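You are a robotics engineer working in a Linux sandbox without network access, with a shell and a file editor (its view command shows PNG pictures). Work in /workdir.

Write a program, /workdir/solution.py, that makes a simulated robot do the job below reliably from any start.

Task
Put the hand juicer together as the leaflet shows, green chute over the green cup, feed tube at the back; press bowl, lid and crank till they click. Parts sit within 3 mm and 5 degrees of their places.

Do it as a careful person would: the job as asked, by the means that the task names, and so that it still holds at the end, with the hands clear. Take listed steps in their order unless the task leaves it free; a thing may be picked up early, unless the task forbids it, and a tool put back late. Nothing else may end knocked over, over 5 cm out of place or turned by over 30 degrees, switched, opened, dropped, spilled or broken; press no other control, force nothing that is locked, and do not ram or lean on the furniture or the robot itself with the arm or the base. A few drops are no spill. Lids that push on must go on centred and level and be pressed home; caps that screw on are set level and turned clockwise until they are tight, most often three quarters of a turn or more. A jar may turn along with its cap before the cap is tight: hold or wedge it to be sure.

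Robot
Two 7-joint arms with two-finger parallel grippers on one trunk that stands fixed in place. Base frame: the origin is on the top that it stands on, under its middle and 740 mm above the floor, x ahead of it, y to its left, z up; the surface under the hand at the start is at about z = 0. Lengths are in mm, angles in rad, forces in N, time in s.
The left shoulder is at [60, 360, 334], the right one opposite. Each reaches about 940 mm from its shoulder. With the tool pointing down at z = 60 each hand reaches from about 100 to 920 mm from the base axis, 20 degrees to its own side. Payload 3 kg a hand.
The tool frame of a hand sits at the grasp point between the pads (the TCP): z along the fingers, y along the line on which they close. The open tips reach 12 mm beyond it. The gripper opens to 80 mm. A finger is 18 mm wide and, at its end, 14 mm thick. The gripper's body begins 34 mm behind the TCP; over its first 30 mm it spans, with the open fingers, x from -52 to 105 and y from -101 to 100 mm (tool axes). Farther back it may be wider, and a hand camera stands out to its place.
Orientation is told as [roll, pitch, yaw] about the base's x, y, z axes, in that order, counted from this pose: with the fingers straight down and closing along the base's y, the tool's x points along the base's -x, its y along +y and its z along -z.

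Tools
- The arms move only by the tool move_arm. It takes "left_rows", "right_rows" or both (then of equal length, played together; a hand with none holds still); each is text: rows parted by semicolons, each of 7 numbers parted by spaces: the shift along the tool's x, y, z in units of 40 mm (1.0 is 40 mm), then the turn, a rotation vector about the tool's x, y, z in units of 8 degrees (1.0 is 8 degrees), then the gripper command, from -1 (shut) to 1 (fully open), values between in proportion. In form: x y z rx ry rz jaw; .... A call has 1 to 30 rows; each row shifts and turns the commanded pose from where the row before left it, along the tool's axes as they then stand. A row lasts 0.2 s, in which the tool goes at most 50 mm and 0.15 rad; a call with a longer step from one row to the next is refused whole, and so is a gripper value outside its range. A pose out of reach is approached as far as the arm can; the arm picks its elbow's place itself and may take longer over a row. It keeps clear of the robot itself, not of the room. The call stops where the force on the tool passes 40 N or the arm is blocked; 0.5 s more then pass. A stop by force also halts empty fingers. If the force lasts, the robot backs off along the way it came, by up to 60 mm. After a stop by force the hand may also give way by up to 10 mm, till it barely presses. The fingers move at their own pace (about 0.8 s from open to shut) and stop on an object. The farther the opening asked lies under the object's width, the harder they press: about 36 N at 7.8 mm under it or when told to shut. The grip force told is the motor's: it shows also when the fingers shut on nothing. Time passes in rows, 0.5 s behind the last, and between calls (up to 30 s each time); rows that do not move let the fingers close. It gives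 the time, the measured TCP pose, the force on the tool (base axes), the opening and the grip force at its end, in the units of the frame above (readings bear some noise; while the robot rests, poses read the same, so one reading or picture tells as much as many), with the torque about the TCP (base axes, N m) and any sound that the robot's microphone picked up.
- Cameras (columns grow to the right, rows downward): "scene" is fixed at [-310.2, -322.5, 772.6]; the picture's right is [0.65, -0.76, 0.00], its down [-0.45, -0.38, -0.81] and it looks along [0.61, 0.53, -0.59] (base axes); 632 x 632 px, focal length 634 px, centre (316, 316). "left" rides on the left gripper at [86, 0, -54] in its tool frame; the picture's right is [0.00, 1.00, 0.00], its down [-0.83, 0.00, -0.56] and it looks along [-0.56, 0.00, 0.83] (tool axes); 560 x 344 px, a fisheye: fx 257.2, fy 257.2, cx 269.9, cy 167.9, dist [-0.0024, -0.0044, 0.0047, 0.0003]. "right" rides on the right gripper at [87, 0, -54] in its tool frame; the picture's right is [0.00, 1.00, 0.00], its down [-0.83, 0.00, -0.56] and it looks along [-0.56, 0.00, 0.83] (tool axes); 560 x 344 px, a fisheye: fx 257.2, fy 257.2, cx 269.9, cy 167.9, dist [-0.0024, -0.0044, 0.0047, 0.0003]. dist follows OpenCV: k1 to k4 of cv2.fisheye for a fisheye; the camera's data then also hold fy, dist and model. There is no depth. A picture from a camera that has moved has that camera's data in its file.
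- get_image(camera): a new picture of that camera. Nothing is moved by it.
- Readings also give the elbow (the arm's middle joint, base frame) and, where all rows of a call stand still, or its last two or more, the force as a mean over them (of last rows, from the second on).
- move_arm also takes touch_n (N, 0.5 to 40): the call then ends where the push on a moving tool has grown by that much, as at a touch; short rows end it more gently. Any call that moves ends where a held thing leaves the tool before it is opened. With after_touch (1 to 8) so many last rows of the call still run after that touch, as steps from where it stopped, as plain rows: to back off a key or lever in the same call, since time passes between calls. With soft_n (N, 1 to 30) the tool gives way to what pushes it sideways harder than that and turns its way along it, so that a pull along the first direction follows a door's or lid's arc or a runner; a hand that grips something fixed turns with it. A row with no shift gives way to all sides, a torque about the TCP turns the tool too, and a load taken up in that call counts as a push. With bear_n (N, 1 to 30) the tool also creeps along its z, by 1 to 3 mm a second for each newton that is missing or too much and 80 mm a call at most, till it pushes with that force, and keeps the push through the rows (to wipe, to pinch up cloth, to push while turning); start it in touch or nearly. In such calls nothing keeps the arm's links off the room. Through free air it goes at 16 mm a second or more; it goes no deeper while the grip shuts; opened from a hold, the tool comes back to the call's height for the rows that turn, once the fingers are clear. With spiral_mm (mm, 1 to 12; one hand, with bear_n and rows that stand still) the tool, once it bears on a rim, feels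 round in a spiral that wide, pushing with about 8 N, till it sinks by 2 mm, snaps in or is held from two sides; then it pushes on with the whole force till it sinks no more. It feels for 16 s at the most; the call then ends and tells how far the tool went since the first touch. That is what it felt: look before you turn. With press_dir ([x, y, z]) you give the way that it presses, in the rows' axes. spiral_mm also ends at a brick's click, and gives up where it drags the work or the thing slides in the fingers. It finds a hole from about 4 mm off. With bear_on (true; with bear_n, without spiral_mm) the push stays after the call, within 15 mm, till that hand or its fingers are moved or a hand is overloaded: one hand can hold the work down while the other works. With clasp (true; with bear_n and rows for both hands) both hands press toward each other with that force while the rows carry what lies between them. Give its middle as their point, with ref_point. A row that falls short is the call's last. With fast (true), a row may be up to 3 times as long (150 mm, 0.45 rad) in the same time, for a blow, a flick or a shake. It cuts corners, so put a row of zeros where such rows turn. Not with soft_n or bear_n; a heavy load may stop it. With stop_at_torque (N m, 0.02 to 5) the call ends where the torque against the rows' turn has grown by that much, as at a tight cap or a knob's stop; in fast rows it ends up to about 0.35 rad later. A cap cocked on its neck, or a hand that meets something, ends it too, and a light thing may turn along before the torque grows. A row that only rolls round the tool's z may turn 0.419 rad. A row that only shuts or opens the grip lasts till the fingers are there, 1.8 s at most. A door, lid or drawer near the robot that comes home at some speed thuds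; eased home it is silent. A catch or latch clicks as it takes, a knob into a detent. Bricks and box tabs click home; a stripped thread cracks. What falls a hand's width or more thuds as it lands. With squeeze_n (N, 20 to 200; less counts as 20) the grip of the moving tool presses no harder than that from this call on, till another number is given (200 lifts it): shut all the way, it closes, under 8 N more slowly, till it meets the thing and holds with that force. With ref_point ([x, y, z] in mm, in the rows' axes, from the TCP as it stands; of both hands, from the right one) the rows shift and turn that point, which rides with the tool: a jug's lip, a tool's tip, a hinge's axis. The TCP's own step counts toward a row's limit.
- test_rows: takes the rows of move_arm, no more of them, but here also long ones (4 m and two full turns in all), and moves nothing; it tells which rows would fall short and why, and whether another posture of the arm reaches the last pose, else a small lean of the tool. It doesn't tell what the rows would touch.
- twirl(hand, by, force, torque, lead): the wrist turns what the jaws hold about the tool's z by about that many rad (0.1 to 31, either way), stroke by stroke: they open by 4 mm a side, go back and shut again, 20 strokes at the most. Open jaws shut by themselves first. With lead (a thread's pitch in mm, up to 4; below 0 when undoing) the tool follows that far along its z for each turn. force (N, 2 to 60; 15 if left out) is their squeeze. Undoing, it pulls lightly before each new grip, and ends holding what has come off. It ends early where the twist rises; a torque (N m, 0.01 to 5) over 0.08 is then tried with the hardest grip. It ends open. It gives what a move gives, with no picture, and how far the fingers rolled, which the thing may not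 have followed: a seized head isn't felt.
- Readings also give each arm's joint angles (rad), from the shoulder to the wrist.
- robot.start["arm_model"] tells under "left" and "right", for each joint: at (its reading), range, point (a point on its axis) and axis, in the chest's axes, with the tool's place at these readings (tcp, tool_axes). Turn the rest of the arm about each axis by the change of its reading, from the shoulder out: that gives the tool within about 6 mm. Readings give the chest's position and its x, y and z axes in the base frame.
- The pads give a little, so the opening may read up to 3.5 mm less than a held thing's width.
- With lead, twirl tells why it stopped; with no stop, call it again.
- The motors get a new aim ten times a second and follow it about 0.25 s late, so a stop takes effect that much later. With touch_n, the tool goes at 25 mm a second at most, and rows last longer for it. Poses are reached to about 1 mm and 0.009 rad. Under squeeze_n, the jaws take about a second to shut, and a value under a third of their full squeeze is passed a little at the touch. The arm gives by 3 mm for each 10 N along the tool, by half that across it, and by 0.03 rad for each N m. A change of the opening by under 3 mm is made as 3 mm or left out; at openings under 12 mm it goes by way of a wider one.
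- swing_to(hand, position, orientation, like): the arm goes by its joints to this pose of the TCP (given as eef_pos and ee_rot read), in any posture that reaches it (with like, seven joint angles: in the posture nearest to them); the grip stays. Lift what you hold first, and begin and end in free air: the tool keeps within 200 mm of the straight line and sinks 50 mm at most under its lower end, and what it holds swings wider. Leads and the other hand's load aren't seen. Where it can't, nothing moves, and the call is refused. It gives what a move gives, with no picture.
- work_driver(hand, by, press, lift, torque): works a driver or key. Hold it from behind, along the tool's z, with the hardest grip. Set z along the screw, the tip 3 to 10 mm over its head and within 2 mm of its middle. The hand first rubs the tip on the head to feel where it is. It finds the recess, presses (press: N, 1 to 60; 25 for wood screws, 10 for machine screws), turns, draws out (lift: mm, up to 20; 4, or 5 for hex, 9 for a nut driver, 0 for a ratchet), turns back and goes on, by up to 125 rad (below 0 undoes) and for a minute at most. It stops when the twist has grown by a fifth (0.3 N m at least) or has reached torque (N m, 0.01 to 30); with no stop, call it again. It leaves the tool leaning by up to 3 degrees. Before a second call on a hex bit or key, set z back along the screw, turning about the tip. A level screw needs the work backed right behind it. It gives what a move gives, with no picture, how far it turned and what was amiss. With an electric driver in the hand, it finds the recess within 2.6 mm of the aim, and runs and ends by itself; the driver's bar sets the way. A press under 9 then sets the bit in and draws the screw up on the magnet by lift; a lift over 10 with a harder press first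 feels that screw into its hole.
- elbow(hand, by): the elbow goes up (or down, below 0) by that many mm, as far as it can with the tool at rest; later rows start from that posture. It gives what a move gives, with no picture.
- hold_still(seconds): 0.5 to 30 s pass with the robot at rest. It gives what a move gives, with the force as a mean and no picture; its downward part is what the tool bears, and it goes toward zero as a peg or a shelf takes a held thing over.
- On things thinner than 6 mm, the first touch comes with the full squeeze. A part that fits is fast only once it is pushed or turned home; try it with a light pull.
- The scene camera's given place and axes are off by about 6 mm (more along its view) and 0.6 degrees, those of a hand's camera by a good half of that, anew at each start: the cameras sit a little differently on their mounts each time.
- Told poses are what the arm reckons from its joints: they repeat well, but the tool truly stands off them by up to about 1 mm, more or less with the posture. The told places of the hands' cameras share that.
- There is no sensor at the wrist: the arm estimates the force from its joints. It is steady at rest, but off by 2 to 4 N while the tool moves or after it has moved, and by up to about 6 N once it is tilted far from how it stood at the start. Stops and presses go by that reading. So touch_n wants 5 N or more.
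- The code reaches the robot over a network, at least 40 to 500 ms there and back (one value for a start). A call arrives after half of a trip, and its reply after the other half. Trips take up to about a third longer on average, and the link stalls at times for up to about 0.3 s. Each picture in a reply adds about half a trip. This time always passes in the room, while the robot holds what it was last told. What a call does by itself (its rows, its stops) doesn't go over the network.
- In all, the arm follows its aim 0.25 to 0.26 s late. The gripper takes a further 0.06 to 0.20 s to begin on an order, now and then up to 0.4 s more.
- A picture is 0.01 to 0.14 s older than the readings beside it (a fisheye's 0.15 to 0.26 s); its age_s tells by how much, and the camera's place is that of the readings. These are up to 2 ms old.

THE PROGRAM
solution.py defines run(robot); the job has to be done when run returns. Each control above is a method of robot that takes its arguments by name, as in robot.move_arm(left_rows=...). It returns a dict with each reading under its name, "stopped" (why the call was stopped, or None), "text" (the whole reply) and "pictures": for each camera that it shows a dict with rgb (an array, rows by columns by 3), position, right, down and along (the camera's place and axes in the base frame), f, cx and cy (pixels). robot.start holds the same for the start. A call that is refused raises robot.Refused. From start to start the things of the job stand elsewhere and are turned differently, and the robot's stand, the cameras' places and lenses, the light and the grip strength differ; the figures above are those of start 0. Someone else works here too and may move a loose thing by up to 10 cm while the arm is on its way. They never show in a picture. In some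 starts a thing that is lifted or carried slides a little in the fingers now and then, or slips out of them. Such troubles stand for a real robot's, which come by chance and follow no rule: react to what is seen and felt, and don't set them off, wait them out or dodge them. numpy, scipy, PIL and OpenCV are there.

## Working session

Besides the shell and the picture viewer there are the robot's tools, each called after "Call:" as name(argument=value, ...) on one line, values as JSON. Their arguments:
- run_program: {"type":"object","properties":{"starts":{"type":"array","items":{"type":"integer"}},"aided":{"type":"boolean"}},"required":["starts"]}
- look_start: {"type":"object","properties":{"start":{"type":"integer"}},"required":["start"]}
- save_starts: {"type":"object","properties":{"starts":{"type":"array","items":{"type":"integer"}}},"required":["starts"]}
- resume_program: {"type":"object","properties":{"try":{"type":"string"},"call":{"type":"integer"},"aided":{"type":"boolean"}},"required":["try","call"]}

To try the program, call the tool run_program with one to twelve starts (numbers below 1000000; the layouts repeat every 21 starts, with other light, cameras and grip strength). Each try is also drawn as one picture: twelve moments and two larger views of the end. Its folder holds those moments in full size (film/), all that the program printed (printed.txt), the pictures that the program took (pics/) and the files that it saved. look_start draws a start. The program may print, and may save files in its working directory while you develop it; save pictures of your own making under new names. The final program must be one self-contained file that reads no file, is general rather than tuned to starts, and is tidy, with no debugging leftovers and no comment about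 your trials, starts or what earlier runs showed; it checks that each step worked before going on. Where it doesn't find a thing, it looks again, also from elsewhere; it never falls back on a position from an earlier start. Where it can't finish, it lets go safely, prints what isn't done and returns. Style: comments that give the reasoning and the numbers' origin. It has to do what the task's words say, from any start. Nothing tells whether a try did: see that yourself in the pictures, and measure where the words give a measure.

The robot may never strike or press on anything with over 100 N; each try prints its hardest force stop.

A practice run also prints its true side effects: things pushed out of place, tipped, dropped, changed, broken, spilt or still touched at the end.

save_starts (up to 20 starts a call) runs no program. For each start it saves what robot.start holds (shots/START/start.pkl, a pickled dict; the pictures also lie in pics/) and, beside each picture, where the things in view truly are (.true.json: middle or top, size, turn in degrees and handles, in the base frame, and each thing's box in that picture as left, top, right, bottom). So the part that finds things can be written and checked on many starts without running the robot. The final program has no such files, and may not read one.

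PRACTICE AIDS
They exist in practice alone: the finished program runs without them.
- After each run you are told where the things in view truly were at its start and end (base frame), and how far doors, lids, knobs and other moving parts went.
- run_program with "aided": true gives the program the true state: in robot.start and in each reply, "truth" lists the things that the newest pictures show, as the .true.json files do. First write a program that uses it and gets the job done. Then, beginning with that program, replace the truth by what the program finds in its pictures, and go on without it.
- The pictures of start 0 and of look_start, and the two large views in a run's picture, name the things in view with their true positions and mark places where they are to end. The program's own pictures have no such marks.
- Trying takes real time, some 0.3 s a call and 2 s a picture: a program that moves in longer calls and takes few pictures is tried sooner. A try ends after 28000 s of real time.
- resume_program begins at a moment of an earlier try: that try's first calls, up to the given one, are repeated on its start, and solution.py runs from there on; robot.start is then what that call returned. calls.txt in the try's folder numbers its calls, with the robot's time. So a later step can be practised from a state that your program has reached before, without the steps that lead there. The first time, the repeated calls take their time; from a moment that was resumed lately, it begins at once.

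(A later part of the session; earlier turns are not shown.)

View /workdir/tmp/o.png

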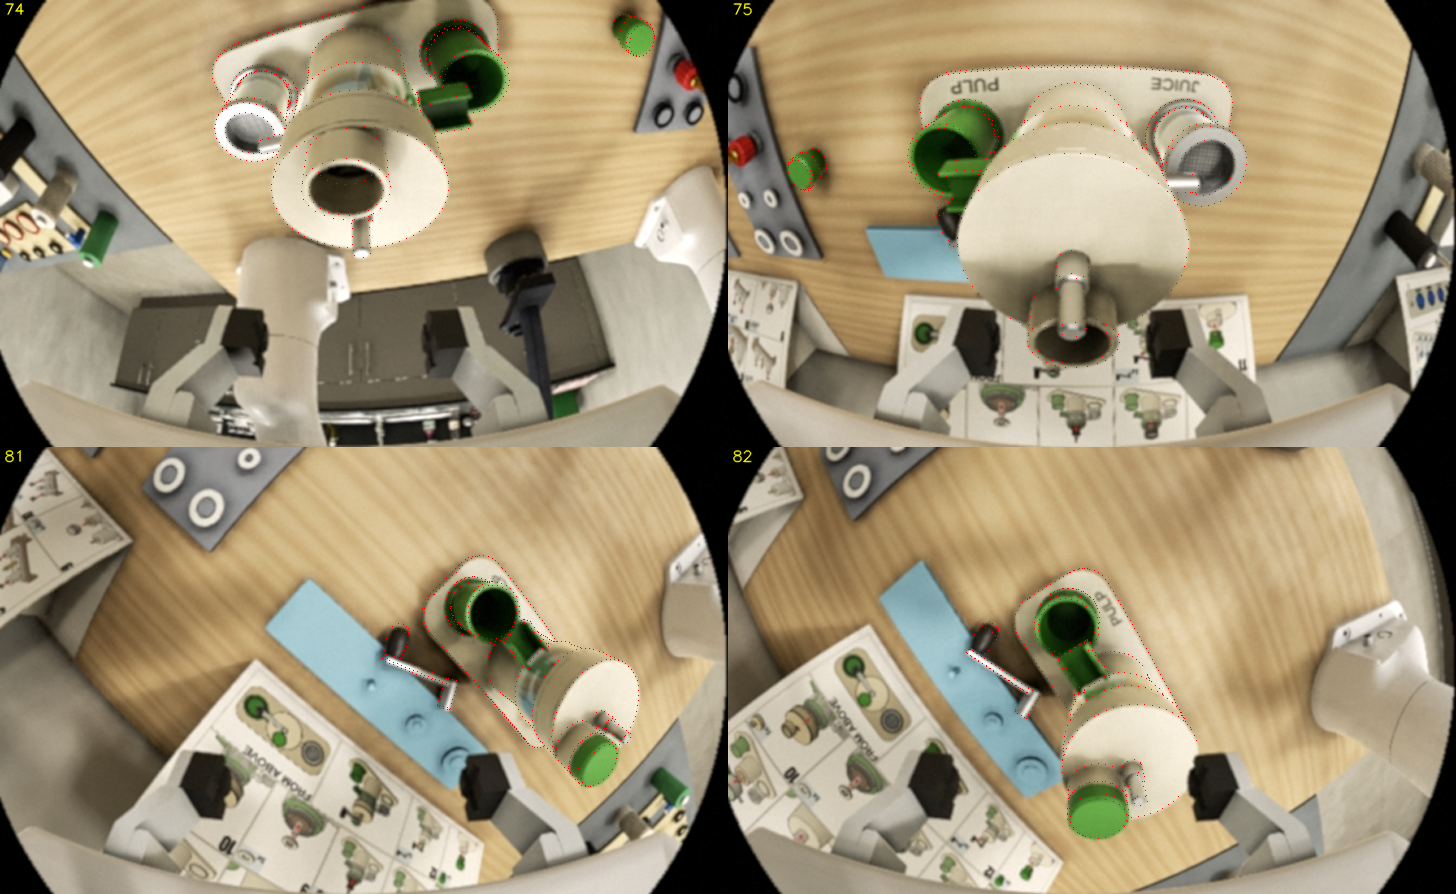

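```bash
cd /workdir; ls; wc -l src/*; cat build.py; cat solution.py; cat devjob.py
```

```text
__pycache__
build.py
data.py
devjob.py
devlib.py
dv.py
ed.py
lib.py
log.txt
mont.py
ov.py
par.sh
pics
runs
rz.py
shots
sm.py
solution.py
src
start0
tmp
vis.py
   121 src/a_head.py
   218 src/b_shapes.py
    76 src/c_models.py
   309 src/d_view.py
   170 src/e_find.py
   195 src/f_arm.py
   175 src/g_room.py
   278 src/h_plan.py
   719 src/i_job.py
  2261 total
import glob,sys
def text(): return ''.join(open(f).read() for f in sorted(glob.glob('/workdir/src/*.py'))).rstrip()+'\n'
if __name__=='__main__':
    t=text(); open('/workdir/lib.py','w').write(t)
    if len(sys.argv)>1 and sys.argv[1]=='final': open('/workdir/solution.py','w').write(t)
import sys,os; sys.path.insert(0,'/workdir')
import devjob
T=lambda a,h=60:[((0,a,0),h)]
D={114:{'clear cup':T(0.5),'auger':T(0.4)},113:{'clear cup':T(-0.9),'strainer':T(0.7),'washer':T(0.6)}}
K={105:{'cage':('green cup',12,45)},107:{'lid':('clear cup',14,40)},109:{'strainer':('green cup',60,45)},111:{'ring':('clear cup',55,40)}}
def run(robot):
    s=int(os.getcwd().split('start')[-1]); devjob.run(robot,drop=D.get(s),knock=K.get(s))
"""dev wrapper: logs, saves views and state"""
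import sys,pickle,time,os,traceback
sys.path.insert(0,'/workdir')
import lib
from lib import *
from data import NAMES
LOG=open('log.txt','a')
def log(*a): print(*a,file=LOG,flush=True)
f1=lambda a,n=1: ' '.join('%.*f'%(n,x) for x in np.ravel(a))
class Spy:
    def __init__(s,robot,n=0): s.r=robot; s.n=n; s.start=robot.start; s.Refused=robot.Refused; s.truth={NAMES.get(t['name'],t['name']):t for t in robot.start.get('truth') or []}; s.pics=0; s.swings=0; s.clock=0
    def __getattr__(s,k):
        if k.startswith('__'): raise AttributeError(k)
        def call(**kw):
            s.n+=1
            try: r=getattr(s.r,k)(**kw)
            except s.Refused as e:
                log('      REFUSED #%d'%s.n,k,f1(kw.get('position',[]),0),str(e)[:100]); raise
            s.clock=r.get('clock',s.clock)
            for t in r.get('truth') or []: s.truth[NAMES.get(t['name'],t['name'])]=t
            if k=='move_arm':
                h='left' if 'left_rows' in kw else 'right'; o={a:b for a,b in kw.items() if not a.endswith('rows') and a!='press_dir'}
                if o or r['stopped'] or 'heard' in r or any('leant' in a or 'of reach' in a for a in r): log('      #%d t%.0f'%(s.n,s.clock),h[0],o,'pos',f1(r[h+'_eef_pos']),'F',f1(r[h+'_ft_force']),'w %.1f'%r[h+'_width'],(r['stopped'] or '').replace('the force on the tool changed by as much as was asked','TOUCH').split('; the comm')[0][:150],r.get('heard',''),[a for a in r if 'reach' in a or 'leant' in a or 'spiral' in a or 'sank' in a])
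            if k=='swing_to':
                h=kw['hand']; q=np.array(r[h+'_joint angles']); dq=np.abs(q-kw['like']).max(); s.swings+=1
                if r['stopped'] or dq>0.35 or 'heard' in r: log('      #%d t%.0f swing'%(s.n,s.clock),h[0],f1(kw['position'],0),'dq %.2f'%dq,'w %.1f'%r[h+'_width'],(r['stopped'] or '')[:120],r.get('heard',''),'swung')
            if k=='test_rows' and any('fall short' in a for a in r): log('      #%d test:'%s.n,r['text'][:200].replace('\n',' / '))
            return r
        return call
def true_frame(spy,n):
    t=spy.truth.get(n)
    if not t: return None
    s=SHAPES[n]; f=yawed(np.radians(t['yaw']),t['centre'])
    return shifted(f,-f[:3,:3]@(s.middle if n in('bowl','crank') else s.middle*(0,0,1)))
def err(spy,n,frame):
    T=true_frame(spy,n)
    if T is None: return ''
    if n=='crank' or tilt_of(frame)>0.3: return 'err '+f1(apply(frame,SHAPES[n].middle)-spy.truth[n]['centre'])
    return 'err '+f1((frame-T)[:3,3])+(' y%.1f'%np.degrees(wrap(yaw_of(frame)-yaw_of(T))) if n in CORES else '')
SPY=[None]; JOB=[None]; VIEWS=[]; LAST=[0,0]; DROP={}; KNOCK={}
_look=Arm.look
def look(arm):
    v=_look(arm); k=len(VIEWS); v.id=k; VIEWS.append(1)
    pickle.dump(dict(picture={a:b for a,b in v.picture.items()},width=v.width,side=arm.side,fix=arm.mount.fix,cast=arm.mount.cast,told=arm.mount.told,things=dict(JOB[0].things),truth=dict(SPY[0].truth)),open('v%03d.pkl'%k,'wb'))
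    return v
Arm.look=look
_Fit=Fit.__init__
def fit_init(s,views,shape,frame,sigmas,axes=None,others=(),carried=False):
    _Fit(s,views,shape,frame,sigmas,axes,others,carried)
    who=sys._getframe(1).f_code.co_name
    if who in('<listcomp>','<genexpr>'): who=sys._getframe(2).f_code.co_name
    if who not in('sighting','fit_near') or sys._getframe(2).f_code.co_name=='locate_juicer' or sys._getframe(3).f_code.co_name=='locate_juicer': log('    fit',who,[getattr(v,'id','') for v in views],'score %.2f shown %.2f'%(s.score,s.shown),'step',f1(s.step[:3]),'/',f1(np.degrees(s.step[3:])))
Fit.__init__=fit_init
_sight=lib.sighting
def sight(views,name,frame,*a,**k):
    f=_sight(views,name,frame,*a,**k); LAST[1]=f.score if f.merit>LAST[0] else LAST[1]; LAST[0]=max(LAST[0],f.merit)
    who=sys._getframe(1).f_code.co_name
    if len(views)<4 and who not in('find','<listcomp>') and (who!='mind_neighbours' or f.merit<0.2): log('    sight',sys._getframe(1).f_code.co_name,name,[v.id for v in views],'merit %.2f score %.2f'%(f.merit,f.score),'at',f1(f.frame[:3,3]),'step',f1(f.step[:3]),err(SPY[0],name,f.frame))
    return f
lib.sighting=sight
class DevJob(Job):
    def save(s,tag):
        spy=SPY[0]
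        for a in s.arms: a.robot=None
        R=s.arms[0].readings; R.pop('pictures',None)
        pl=s.room.places; s.room.places=None; s.held=None
        pickle.dump((s,spy.n,spy.truth),open('state_%s.pkl'%tag.replace(' ','_'),'wb')); s.room.places=pl
        for a in s.arms: a.robot=spy
    def begin(s):
        super().begin()
        for n in SHAPES: log('  found',n,f1(s.things[n][:3,3],0),err(SPY[0],n,s.things[n]))
    def clear_the_way(s):
        log('== clear call %d t%.0f real %.0f'%(SPY[0].n,SPY[0].clock,time.time()-T0)); s.save('clear%d'%SPY[0].n); return super().clear_the_way()
    def find(s,name,views,places,*a):
        t=time.time(); LAST[0]=0; r=super().find(name,views,places,*a)
        if len(views)<16 or len(VIEWS)>18: log('  refind',name,[v.id for v in views][-2:],r,*([f1(s.things[name][:3,3],0),'tilt %.1f'%tilt_of(s.things[name]),err(SPY[0],name,s.things[name]),'m%.2f/%.2f'%tuple(LAST)] if r else []),'%.0fs'%(time.time()-t))
        LAST[0]=0
        return r
    def put(s,last):
        if DROP.get(last.name) and last.spot.is_seat:
            a=last.arm; turn,h=DROP[last.name].pop(0); log('  DROPPING',last.name)
            a.move(shifted(a.aim,h*UP)); a.move(a.aim@pose(turn=turn)); a.grip(80); a.play([[0]*6]*5); a.grip(0)
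            raise Setback('dropped on purpose')
        return super().put(last)
    def advance(s,name,*a):
        if name in KNOCK and name not in s.seated: s.knock(*KNOCK.pop(name))
        if name not in s.seated:
            log('== %s call %d t%.0f real %.0f'%(name,SPY[0].n,SPY[0].clock,time.time()-T0)); s.save(name+'' if not os.path.exists('state_%s.pkl'%name.replace(' ','_')) else name+str(SPY[0].n))
        return super().advance(name,*a)
    def knock(s,name,dist,z):
        """pushes a seated part sideways with shut fingers"""
        log('  KNOCKING',name); S=s.things['stand']; best=None
        for a in s.arms:
            for sgn in (1,-1):
                for yaw in (0,np.pi):
                    x=SEATS[name][0]*1.12; T=[S@tool_at((x,sgn*y,z),yaw+(0 if x>0 else np.pi),p) for p in [-0.8 if yaw else 0.8] for y in (55,41-dist)]
                    c=effort(s.room,s.room.widened(s.room.heights()),a,np.array(T[:1]),0)[0]
                    if best is None or c<best[0]: best=(c,a,T)
        c,a,T=best; log('   knock cost',c)
        if c<np.inf: s.use(a); a.opening=0; s.travel(a,T[0]); a.move(T[1],step=10); a.move(T[0]); a.move(shifted(a.aim,100*UP))
    def inspect(s):
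        log('== inspect call %d t%.0f real %.0f'%(SPY[0].n,SPY[0].clock,time.time()-T0)); s.save('inspect%d'%SPY[0].n); return super().inspect()
    def plan(s,*a,**k):
        t=time.time(); c=super().plan(*a,**k)
        if c:
            n=c.first.name; g=GRIPS[n]+FALLEN_GRIPS.get(n,[])
            log('  plan',n,c.first.arm.side,'grip',(str(g.index(c.first.grip))+'relay'*bool(c.passed)) if c.first.grip in g else 'press','cost %.1f'%c.cost,'lean',f1([tilt_of(h.tool@FINGERS_DOWN) for h in (c.first,c.last)],2),'to',f1(c.last.spot.frame[:3,3],0))
        else: log('  no plan')
        return c
    def in_hand(s):
        v=super().in_hand(); log('    held',err(SPY[0],s.hold.name,v.tool@s.held),'stand',err(SPY[0],'stand',s.things['stand'])); return v
    def unpeg(s,before):
        log('  unpeg tilt %.3f blue %.3f'%(np.arcsin(s.things['crank'][2,0]),before.share_of('blue'))); return super().unpeg(before)
    def sits(s,name,*a,**k):
        try:
            r=super().sits(name,*a,**k)
            if not r: log('  !! NOT SITTING')
            return r
        finally:
            A,B=true_frame(SPY[0],'stand'),true_frame(SPY[0],name)
            if A is not None and B is not None: m=inverse(A@pose(SEATS[name]))@B; log('    TRUE miss',f1(m[:3,3]),'y%.1f'%np.degrees(yaw_of(m)) if name in CORES else '','stand',err(SPY[0],'stand',s.things['stand']))
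_si=Setback.__init__
def si(s,*a): Exception.__init__(s,*a); log('  !!',*a)
Setback.__init__=si
T0=time.time()
def patch(job):
    for k in ('lost','trusted'): job.__dict__.setdefault(k,set())
    for a in job.arms: a.__dict__.setdefault('clicked',False)
    job.__dict__.setdefault('refuted',[]); job.__dict__.setdefault('headroom',12.0)
    job.__dict__.setdefault('tumbled',{'crank'}); job.__dict__.setdefault('hold',None); job.__dict__.setdefault('shaken',False)
    for a in job.arms: a.mount.__dict__.setdefault('cast',np.zeros(3,np.float32))
    job.room.__dict__.setdefault('mats',np.zeros(Room.SIZE,bool))
def run(robot,state=None,clear=False,drop=None,knock=None):
    DROP.update(drop or {}); KNOCK.update(knock or {})
    spy=SPY[0]=Spy(robot)
    if state:
        job,spy.n,truth=pickle.load(open(state,'rb')); spy.truth={**truth,**spy.truth}; JOB[0]=job
        job.room.places=Room([]).places
        for a in job.arms:
            a.robot=spy; a.readings.update(robot.start); a.aim=a.tool; a.snags=getattr(a,'snags',[])
        job.begin=lambda:None
        if 'state_clear' not in state or 'clear_cup' in state and not clear: job.clear_the_way=lambda:None
        patch(job)
        if isinstance(job.seated,list): job.seated={n:pose(SEATS[n]) for n in job.seated}
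        DevJob.save=lambda s,t:None
    else: job=JOB[0]=DevJob(spy)
    lib.Job=lambda robot:job
    try: lib.run(spy)
    except Exception: log(traceback.format_exc()); print(traceback.format_exc()[-600:])
    log('end t%.0f real %.0f swings %d'%(spy.clock,time.time()-T0,spy.swings))
```

```bash
cd /workdir; cat src/h_plan*
```

```text
# ---------------------------------------------------------------------------------------------
# Grasps

FINGERTIPS = 12.0
# The fingers clear a part by half of this on each side as they come and go.
PLAY = 16.0
# The hand looks at a part from these heights above its grasp.
HIGH_LOOK, LOW_LOOK = 90.0, 40.0
# When a part is passed from hand to hand, they come and go this far along their fingers.
STANDOFF = 110.0
# A part that leans by more than this has fallen over.
FALLEN = 0.6
# What passing a part on is worth in awkwardness: as much as a hand that leans by 65 degrees.
RELAY = 2.0


@cache
def finger_points(opening):
    return Shape(*finger_boxes(opening)).cloud(4)


class Grip:
    """A way to hold a part: across width, at a point of its frame that may lie wall mm beside the given one.

    reach is how far the fingertips go past that point. yaws and pitches turn the tool within the part's
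    frame, after the turn of roll about its x. gap is how far above its seat the part may be let go, and
    cost what speaks against this grip where another would do."""

    def __init__(self, width, point, reach=9.0, wall=0.0, gap=2.0, cost=0.0, roll=0.0,
                 yaws=spread(0, 2 * np.pi, 0.262)[1:], pitches=(0, 0.3, -0.3, 0.55, -0.55, 0.8, -0.8, 1.05, -1.05)):
        self.width, self.gap, self.cost, self.roll = width, gap, cost, roll
        self.opening = min(width + PLAY, FULLY_OPEN)
        # The wide parts are thin-walled or of rubber, and get the lightest grip; the others get all of it.
        self.squeeze = 20 if width > 40 else 200
        families = [(pitch, side) for pitch in pitches for side in {wall, -wall}]
        # Where little room is left under the point, a leaning tool meets it with its pads' lowest corner.
        corner = 6 * (reach < 5 and not roll)
        spots = [(-corner * np.clip(np.sin(2 * pitch) / 0.8, -1, 1), 0, FINGERTIPS - reach) for pitch, _ in families]
        # In the tool's frame: the gripped point, with z along the gripped cylinder and y across the jaws.
        self.pivots = [pose(spot) @ inverse(tool_at((0, 0, 0), 0, pitch)) for (pitch, _), spot in zip(families, spots)]
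        self.tools = np.array([[pose(point, (roll, 0, 0)) @ yawed(yaw) @ pose((0, side, 0)) @ inverse(pivot)
                                for yaw in yaws] for (_, side), pivot in zip(families, self.pivots)])

    def holds(self, width):
        """Whether the jaws have the part at this opening. The pads give by up to 3.5 mm."""
        return max(self.width - 5, 1) < width < self.width + 2.5


ACROSS, ALONG = (0, np.pi), (np.pi / 2, -np.pi / 2)
# Held by its very rim, a cup leaves the hand more room above the column.
CUP_GRIPS = [Grip(53.5, (0, 0, 44)), Grip(53.8, (0, 0, 48), reach=3.7, cost=1)]
GRIPS = {
    "stand": [Grip(22, (0, 0, 91), reach=6)],
    "clear cup": CUP_GRIPS,
    "green cup": CUP_GRIPS,
    "sieve": [Grip(57, (0, 0, 13.5), reach=3.7)],
    # The fingertips come down on the column, or on the strainer's rim, before these two are home.
    "ring": [Grip(47, (0, 0, 1.9), reach=3.7, gap=4.5)],
    "washer": [Grip(27.5, (0, 0, 2.2), reach=3.7, gap=8)],
    # These two are too wide for the jaws and are pinched by their walls.
    "bowl": [Grip(3.3, (0, 0, 38), wall=40.5)],
    "cage": [Grip(3.3, (0, 0, 48), reach=3.7, wall=36)],
    "strainer": [Grip(57.5, (0, 0, 58), reach=3.7)],
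    "auger": [Grip(12, (0, 0, 70), reach=7)],
    "lid": [Grip(37, (0, TUBE_OFFSET, 46))],
    "pusher": [Grip(36, (0, 0, 24.5), reach=3.7)],
    # By its knob, with the hub out to the side, where the hand's camera sees it best.
    "crank": [Grip(22, (KNOB_REACH, 0, 49), reach=6.5, yaws=ALONG, pitches=spread(-0.6, 0.6, 0.15))],
}


def from_below(width, point, **options):
    return Grip(width, point, pitches=spread(1.05, 2 * np.pi - 1.05, 0.262), **options)


def by_faces(width, point, **options):
    return Grip(width, point, roll=np.pi / 2, yaws=ACROSS, pitches=spread(0, 2 * np.pi, 0.175)[1:], **options)


# A fallen part is taken from above however it lies, in a way that leaves room for the other hand's grip.
FALLEN_GRIPS = {
    "clear cup": [from_below(50, (0, 0, 12))],
    "green cup": [from_below(50, (0, 0, 12))],
    "sieve": [from_below(42, (0, 0, 4), reach=3.7)],
    "bowl": [from_below(26, (58, 0, 7), yaws=ACROSS), by_faces(46.3, (0, 0, 23.2), reach=-26)],
    "cage": [from_below(3.3, (0, 0, 4), reach=3.7, wall=36), by_faces(52, (0, 0, 26), reach=-24)],
    "strainer": [from_below(52, (0, 0, 12))],
    "auger": [from_below(38.5, (0, 0, 26))],
    "lid": [from_below(3.3, (0, 0, 7), wall=44.1), by_faces(31.9, (0, 0, 16), reach=-30)],
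    "pusher": [from_below(28.8, (0, 0, 6))],
    # The shallower grips are for a crank that lies partly on the draining board.
    "crank": [by_faces(5.2, (28, 0, 26.6), reach=6.5), by_faces(5.2, (28, 0, 26.6), reach=0.5, cost=2),
              from_below(14.6, (0, 0, 10), reach=5.5, yaws=ALONG, cost=0.5),
              from_below(14.6, (0, 0, 9), reach=2.5, yaws=ALONG, cost=2)],
}
# Presses are planned like grasps: the fingertips come down on the bowl's rim, on the lid to both sides
# of its middle, and, shut, on the crank's hub.
PRESSES = {name: Grip(opening - PLAY, (0, 0, top + 3), reach=0, pitches=(0, 0.3, -0.3))
           for name, opening, top in (("bowl", 72, 46.3), ("lid", 50, 31.9), ("crank", 0, 30.9))}


def above_table(tools, opening):
    """Tool poses raised, by 5 mm at the most, till the fingertips clear the table."""
    lowest = apply(tools, lattice((-9, 9), np.array([-1, 1]) * (opening / 2 + 14), [FINGERTIPS]))[..., 2].min(-1)
    return shifted(tools, np.clip(1.2 - lowest, 0, 5)[..., None] * UP)


def kinship(tools, other):
    """From 1 for tool poses that are like another down to 0 for those some 60 mm to its side or 0.8 rad off."""
    turns = length(rotvec((inverse(other) @ tools).reshape(-1, 4, 4))).reshape(tools.shape[:-2])
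    return np.exp(-length((tools - other)[..., :3, 3] / (40, 40, 200)) ** 2 - (turns / 0.5) ** 2)


def effort(room, maps, arm, tools, opening, meeting=False):
    """How awkward it is for an arm to come down to each of many poses or, at a meeting of the hands, to
    come in from its own side."""
    flat, own_side = tools.reshape(-1, 4, 4), np.sign(arm.kinematics.shoulder[1])
    lean = tilt_of(flat @ FINGERS_DOWN)
    if meeting:
        inward = -own_side * flat[:, 1, 2]
        costs, starts = np.where((inward > -0.05) & (lean < 1.9), 1 - inward, np.inf), drawn_back(flat, STANDOFF)
    else:
        # The right arm waits ahead of its own foot, where the left one can't come close.
        near_other = np.maximum(-60 - flat[:, 1, 3], 0) / 100 * (arm.side == "left")
        # A camera that looks out level can't judge how far off things are.
        low_camera = 8 * np.maximum(np.arccos(-flat[:, 2, :3] @ unit(np.array([-0.56, 0, 0.83]))) - 1.15, 0)
        costs = np.where(lean < 1.5, lean * (0.6 + lean) + near_other + low_camera, np.inf)
        starts = shifted(flat, HIGH_LOOK * UP)
    usable = np.flatnonzero(np.isfinite(costs))
    for stage in (starts, flat):
        if not len(usable):
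            return costs.reshape(tools.shape[:-2])
        angles, strain = arm.kinematics.solve(stage[usable])
        costs[usable] += strain / 2
        usable, angles = usable[np.isfinite(strain)], angles[np.isfinite(strain)]
    costs[usable] += room.crowding(maps, apply(flat[usable], finger_points(opening)), arm.kinematics.hull(angles))
    # Each further mishap at a pose counts for less, or a few of them would bar all that is near it.
    costs += 3 * np.sqrt(sum(kinship(flat, snag) ** 2 for snag in arm.snags))
    return costs.reshape(tools.shape[:-2])


class Spot:
    """A pose of a part, and how awkward each grasp is there for each arm: to take the part or, with
    leaving, to let it go. things stands in for the room's, if they will lie elsewhere by then."""

    def __init__(self, room, arms, name, frame, leaving=False, grips=None, things=None):
        self.room, self.name, self.frame, self.leaving = room, name, frame, leaving
        self.is_seat = self.is_held = False
        self.fallen_grips = FALLEN_GRIPS.get(name, []) if tilt_of(frame) > FALLEN else []
        heights, cloud = room.heights(name, things), apply(frame, room.clouds[name])
        self.maps = room.widened(heights if leaving else np.maximum(heights, room.tops(cloud)))
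        # How far beside and above its place the part has to start, to be clear of what it goes onto or into.
        self.detour = room.detour(name, frame)
        self.entry = room.depth(self.maps[1], cloud + self.detour)
        self.costs = {(arm, grip): grip.cost / 2 + effort(room, self.maps, arm, self.tools(grip), grip.opening)
                      for arm in arms for grip in grips or GRIPS[name] + self.fallen_grips}

    @property
    def cost(self):
        return min(costs.min() for costs in self.costs.values())

    def tools(self, grip):
        return shifted(above_table(self.frame @ grip.tools, grip.opening), self.leaving * grip.gap * UP)

    def holds(self, count):
        """The least awkward grasps with each arm and grip."""
        return [Hold(self, arm, grip, pick) for (arm, grip), costs in self.costs.items()
                for pick in sorted(map(tuple, np.argwhere(np.isfinite(costs))), key=costs.__getitem__)[:count]]


class Hold:
    """One grasp of a part at a spot. pick is its family and its yaw among the grip's tool poses."""

    def __init__(self, spot, arm, grip, pick):
        self.spot, self.arm, self.grip, self.pick = spot, arm, grip, pick
        self.name, self.cost = spot.name, spot.costs[arm, grip][pick]
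        # The tool's pose in the part's frame, and the gripped point's in the tool's.
        self.local, self.pivot = grip.tools[pick], grip.pivots[pick[0]]

    @property
    def tool(self):
        return self.spot.tools(self.grip)[self.pick]

    def strike(self):
        """Rules this grasp out, and puts its like off."""
        costs = self.spot.costs[self.arm, self.grip]
        costs += 0.7 * kinship(self.spot.tools(self.grip), self.tool)
        costs[self.pick] = np.inf

    def taken(self):
        """The spot as it is once the part is in the hand: only this grasp is left."""
        spot = copy.copy(self.spot)
        costs = np.full(self.grip.tools.shape[:2], np.inf)
        costs[self.pick] = 0
        spot.costs, spot.is_held = {(self.arm, self.grip): costs}, True
        return spot

    def swivelled(self, local):
        """The hold that is most like a given pose of the tool in the part's frame."""
        turns = length(rotvec(inverse(local) @ self.grip.tools[:, self.pick[1]]))
        apart = turns + length((self.grip.tools[:, self.pick[1]] - local)[:, :3, 3]) / 100
        if apart[self.pick[0]] < apart.min() + 0.1:
            return self
        return Hold(self.spot, self.arm, self.grip, (apart.argmin(), self.pick[1]))

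    def brushes(self, other):
        """Whether this hand, coming or going along its open fingers, would brush the part or a hand that holds it."""
        ends = np.array([self.local, drawn_back(self.local, STANDOFF)])
        fingers, solids = finger_points(self.grip.opening), finger_boxes(other.grip.width) + BODY_SOLIDS
        for points, margin in ((fingers, 3.5), (BODY, 10)):
            lines = apply(inverse(other.local) @ ends, points)
            if any(solid.blocks(*lines, -margin).any() for solid in solids):
                return True
        return SHAPES[self.name].hides(*apply(ends, np.vstack([fingers, BODY])), -1).any()


@cache
def offers(arm):
    """Unstrained tool poses over the middle of the bench, in which an arm may hold a part out to the other."""
    random = np.random.default_rng(0)
    tools = poses(random.uniform((280, -80, 260), (450, 120, 420), (12000, 3)), Rotation.random(12000, 0).as_rotvec())
    tools = tools[(tools[:, 1, 2] * np.sign(arm.kinematics.shoulder[1]) < -0.3) & (tools[:, 2, 2] < 0.3)]
    return tools[arm.kinematics.solve(tools)[1] < 2.5]


class Carry:
    """The best way to get a part from one spot to another: its first and last holds. A round part may be
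    turned on its way. A fallen part may be passed on in mid air: then offer is the first hand's pose
    there, and passed the hold that the other takes."""

    def __init__(self, start, goal, busy_arm=None):
        self.cost, self.passed = np.inf, None
        for arm, grip in (key for key in start.costs if key in goal.costs):
            # A change of arms takes time, so it has to be worth something.
            totals = start.costs[arm, grip][:, :, None] + goal.costs[arm, grip][:, None] + 0.4 * (arm is not busy_arm)
            if start.name in CORES or grip.roll:
                totals = np.where(np.eye(totals.shape[1], dtype=bool), totals, np.inf)
            if totals.min() < self.cost:
                family, first, last = np.unravel_index(totals.argmin(), totals.shape)
                self.first, self.last = Hold(start, arm, grip, (family, first)), Hold(goal, arm, grip, (family, last))
                self.cost = totals.min()
        if start.fallen_grips and not (goal.fallen_grips or start.is_held):
            for first, passed, last in itertools.islice(self.relays(start, goal), 60):
                if self.meet(first, passed):
                    self.first, self.passed, self.last, self.cost = first, passed, last, first.cost + last.cost + RELAY
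                    break

    def relays(self, start, goal):
        """The holds with which two hands can have the part at once, the best first, so long as they beat one hand."""
        pairs = [(first, last) for first in start.holds(6) for last in goal.holds(50)
                 if first.grip in start.fallen_grips and first.arm is not last.arm
                 and first.cost + last.cost + RELAY < self.cost]
        tried = set()
        for first, last in sorted(pairs, key=lambda pair: pair[0].cost + pair[1].cost):
            family, yaw = last.pick
            for yaw in [yaw] if goal.name in CORES else range(0, last.grip.tools.shape[1], 2):
                if (key := (first, last.grip, family, yaw)) not in tried and len(tried) < 1500:
                    tried.add(key)
                    passed = Hold(goal, last.arm, last.grip, (family, yaw))
                    if not (passed.brushes(first) or first.brushes(passed)):
                        yield first, passed, last

    def meet(self, first, passed):
        """Looks for an offer that suits both arms. Returns whether there is one."""
        arms, spot, frames = (first.arm, passed.arm), first.spot, offers(first.arm) @ inverse(first.local)
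        tools = np.array([frames @ first.local, frames @ passed.local])
        # The part's weight would swivel it between the second hand's pads, unless it hangs straight down.
        costs = 0.5 * tilt_of(frames) + 2 * np.abs((np.cross(frames[:, :3, 2], UP) * tools[1, :, :3, 1]).sum(1))
        for arm, own in zip(arms[::-1], tools[::-1]):
            costs[costs < 5] += effort(spot.room, spot.maps, arm, own[costs < 5], FULLY_OPEN, meeting=True)
        for index in np.argsort(costs)[:min((costs < 5).sum(), 8)]:
            hulls = [arm.kinematics.hull(arm.kinematics.solve(own[[index]])[0])[0] for arm, own in zip(arms, tools)]
            if all(KDTree(one).query(other[len(BODY):])[0].min() > 45 for one, other in (hulls, hulls[::-1])):
                self.offer = tools[0, index]
                return True
        return False
```

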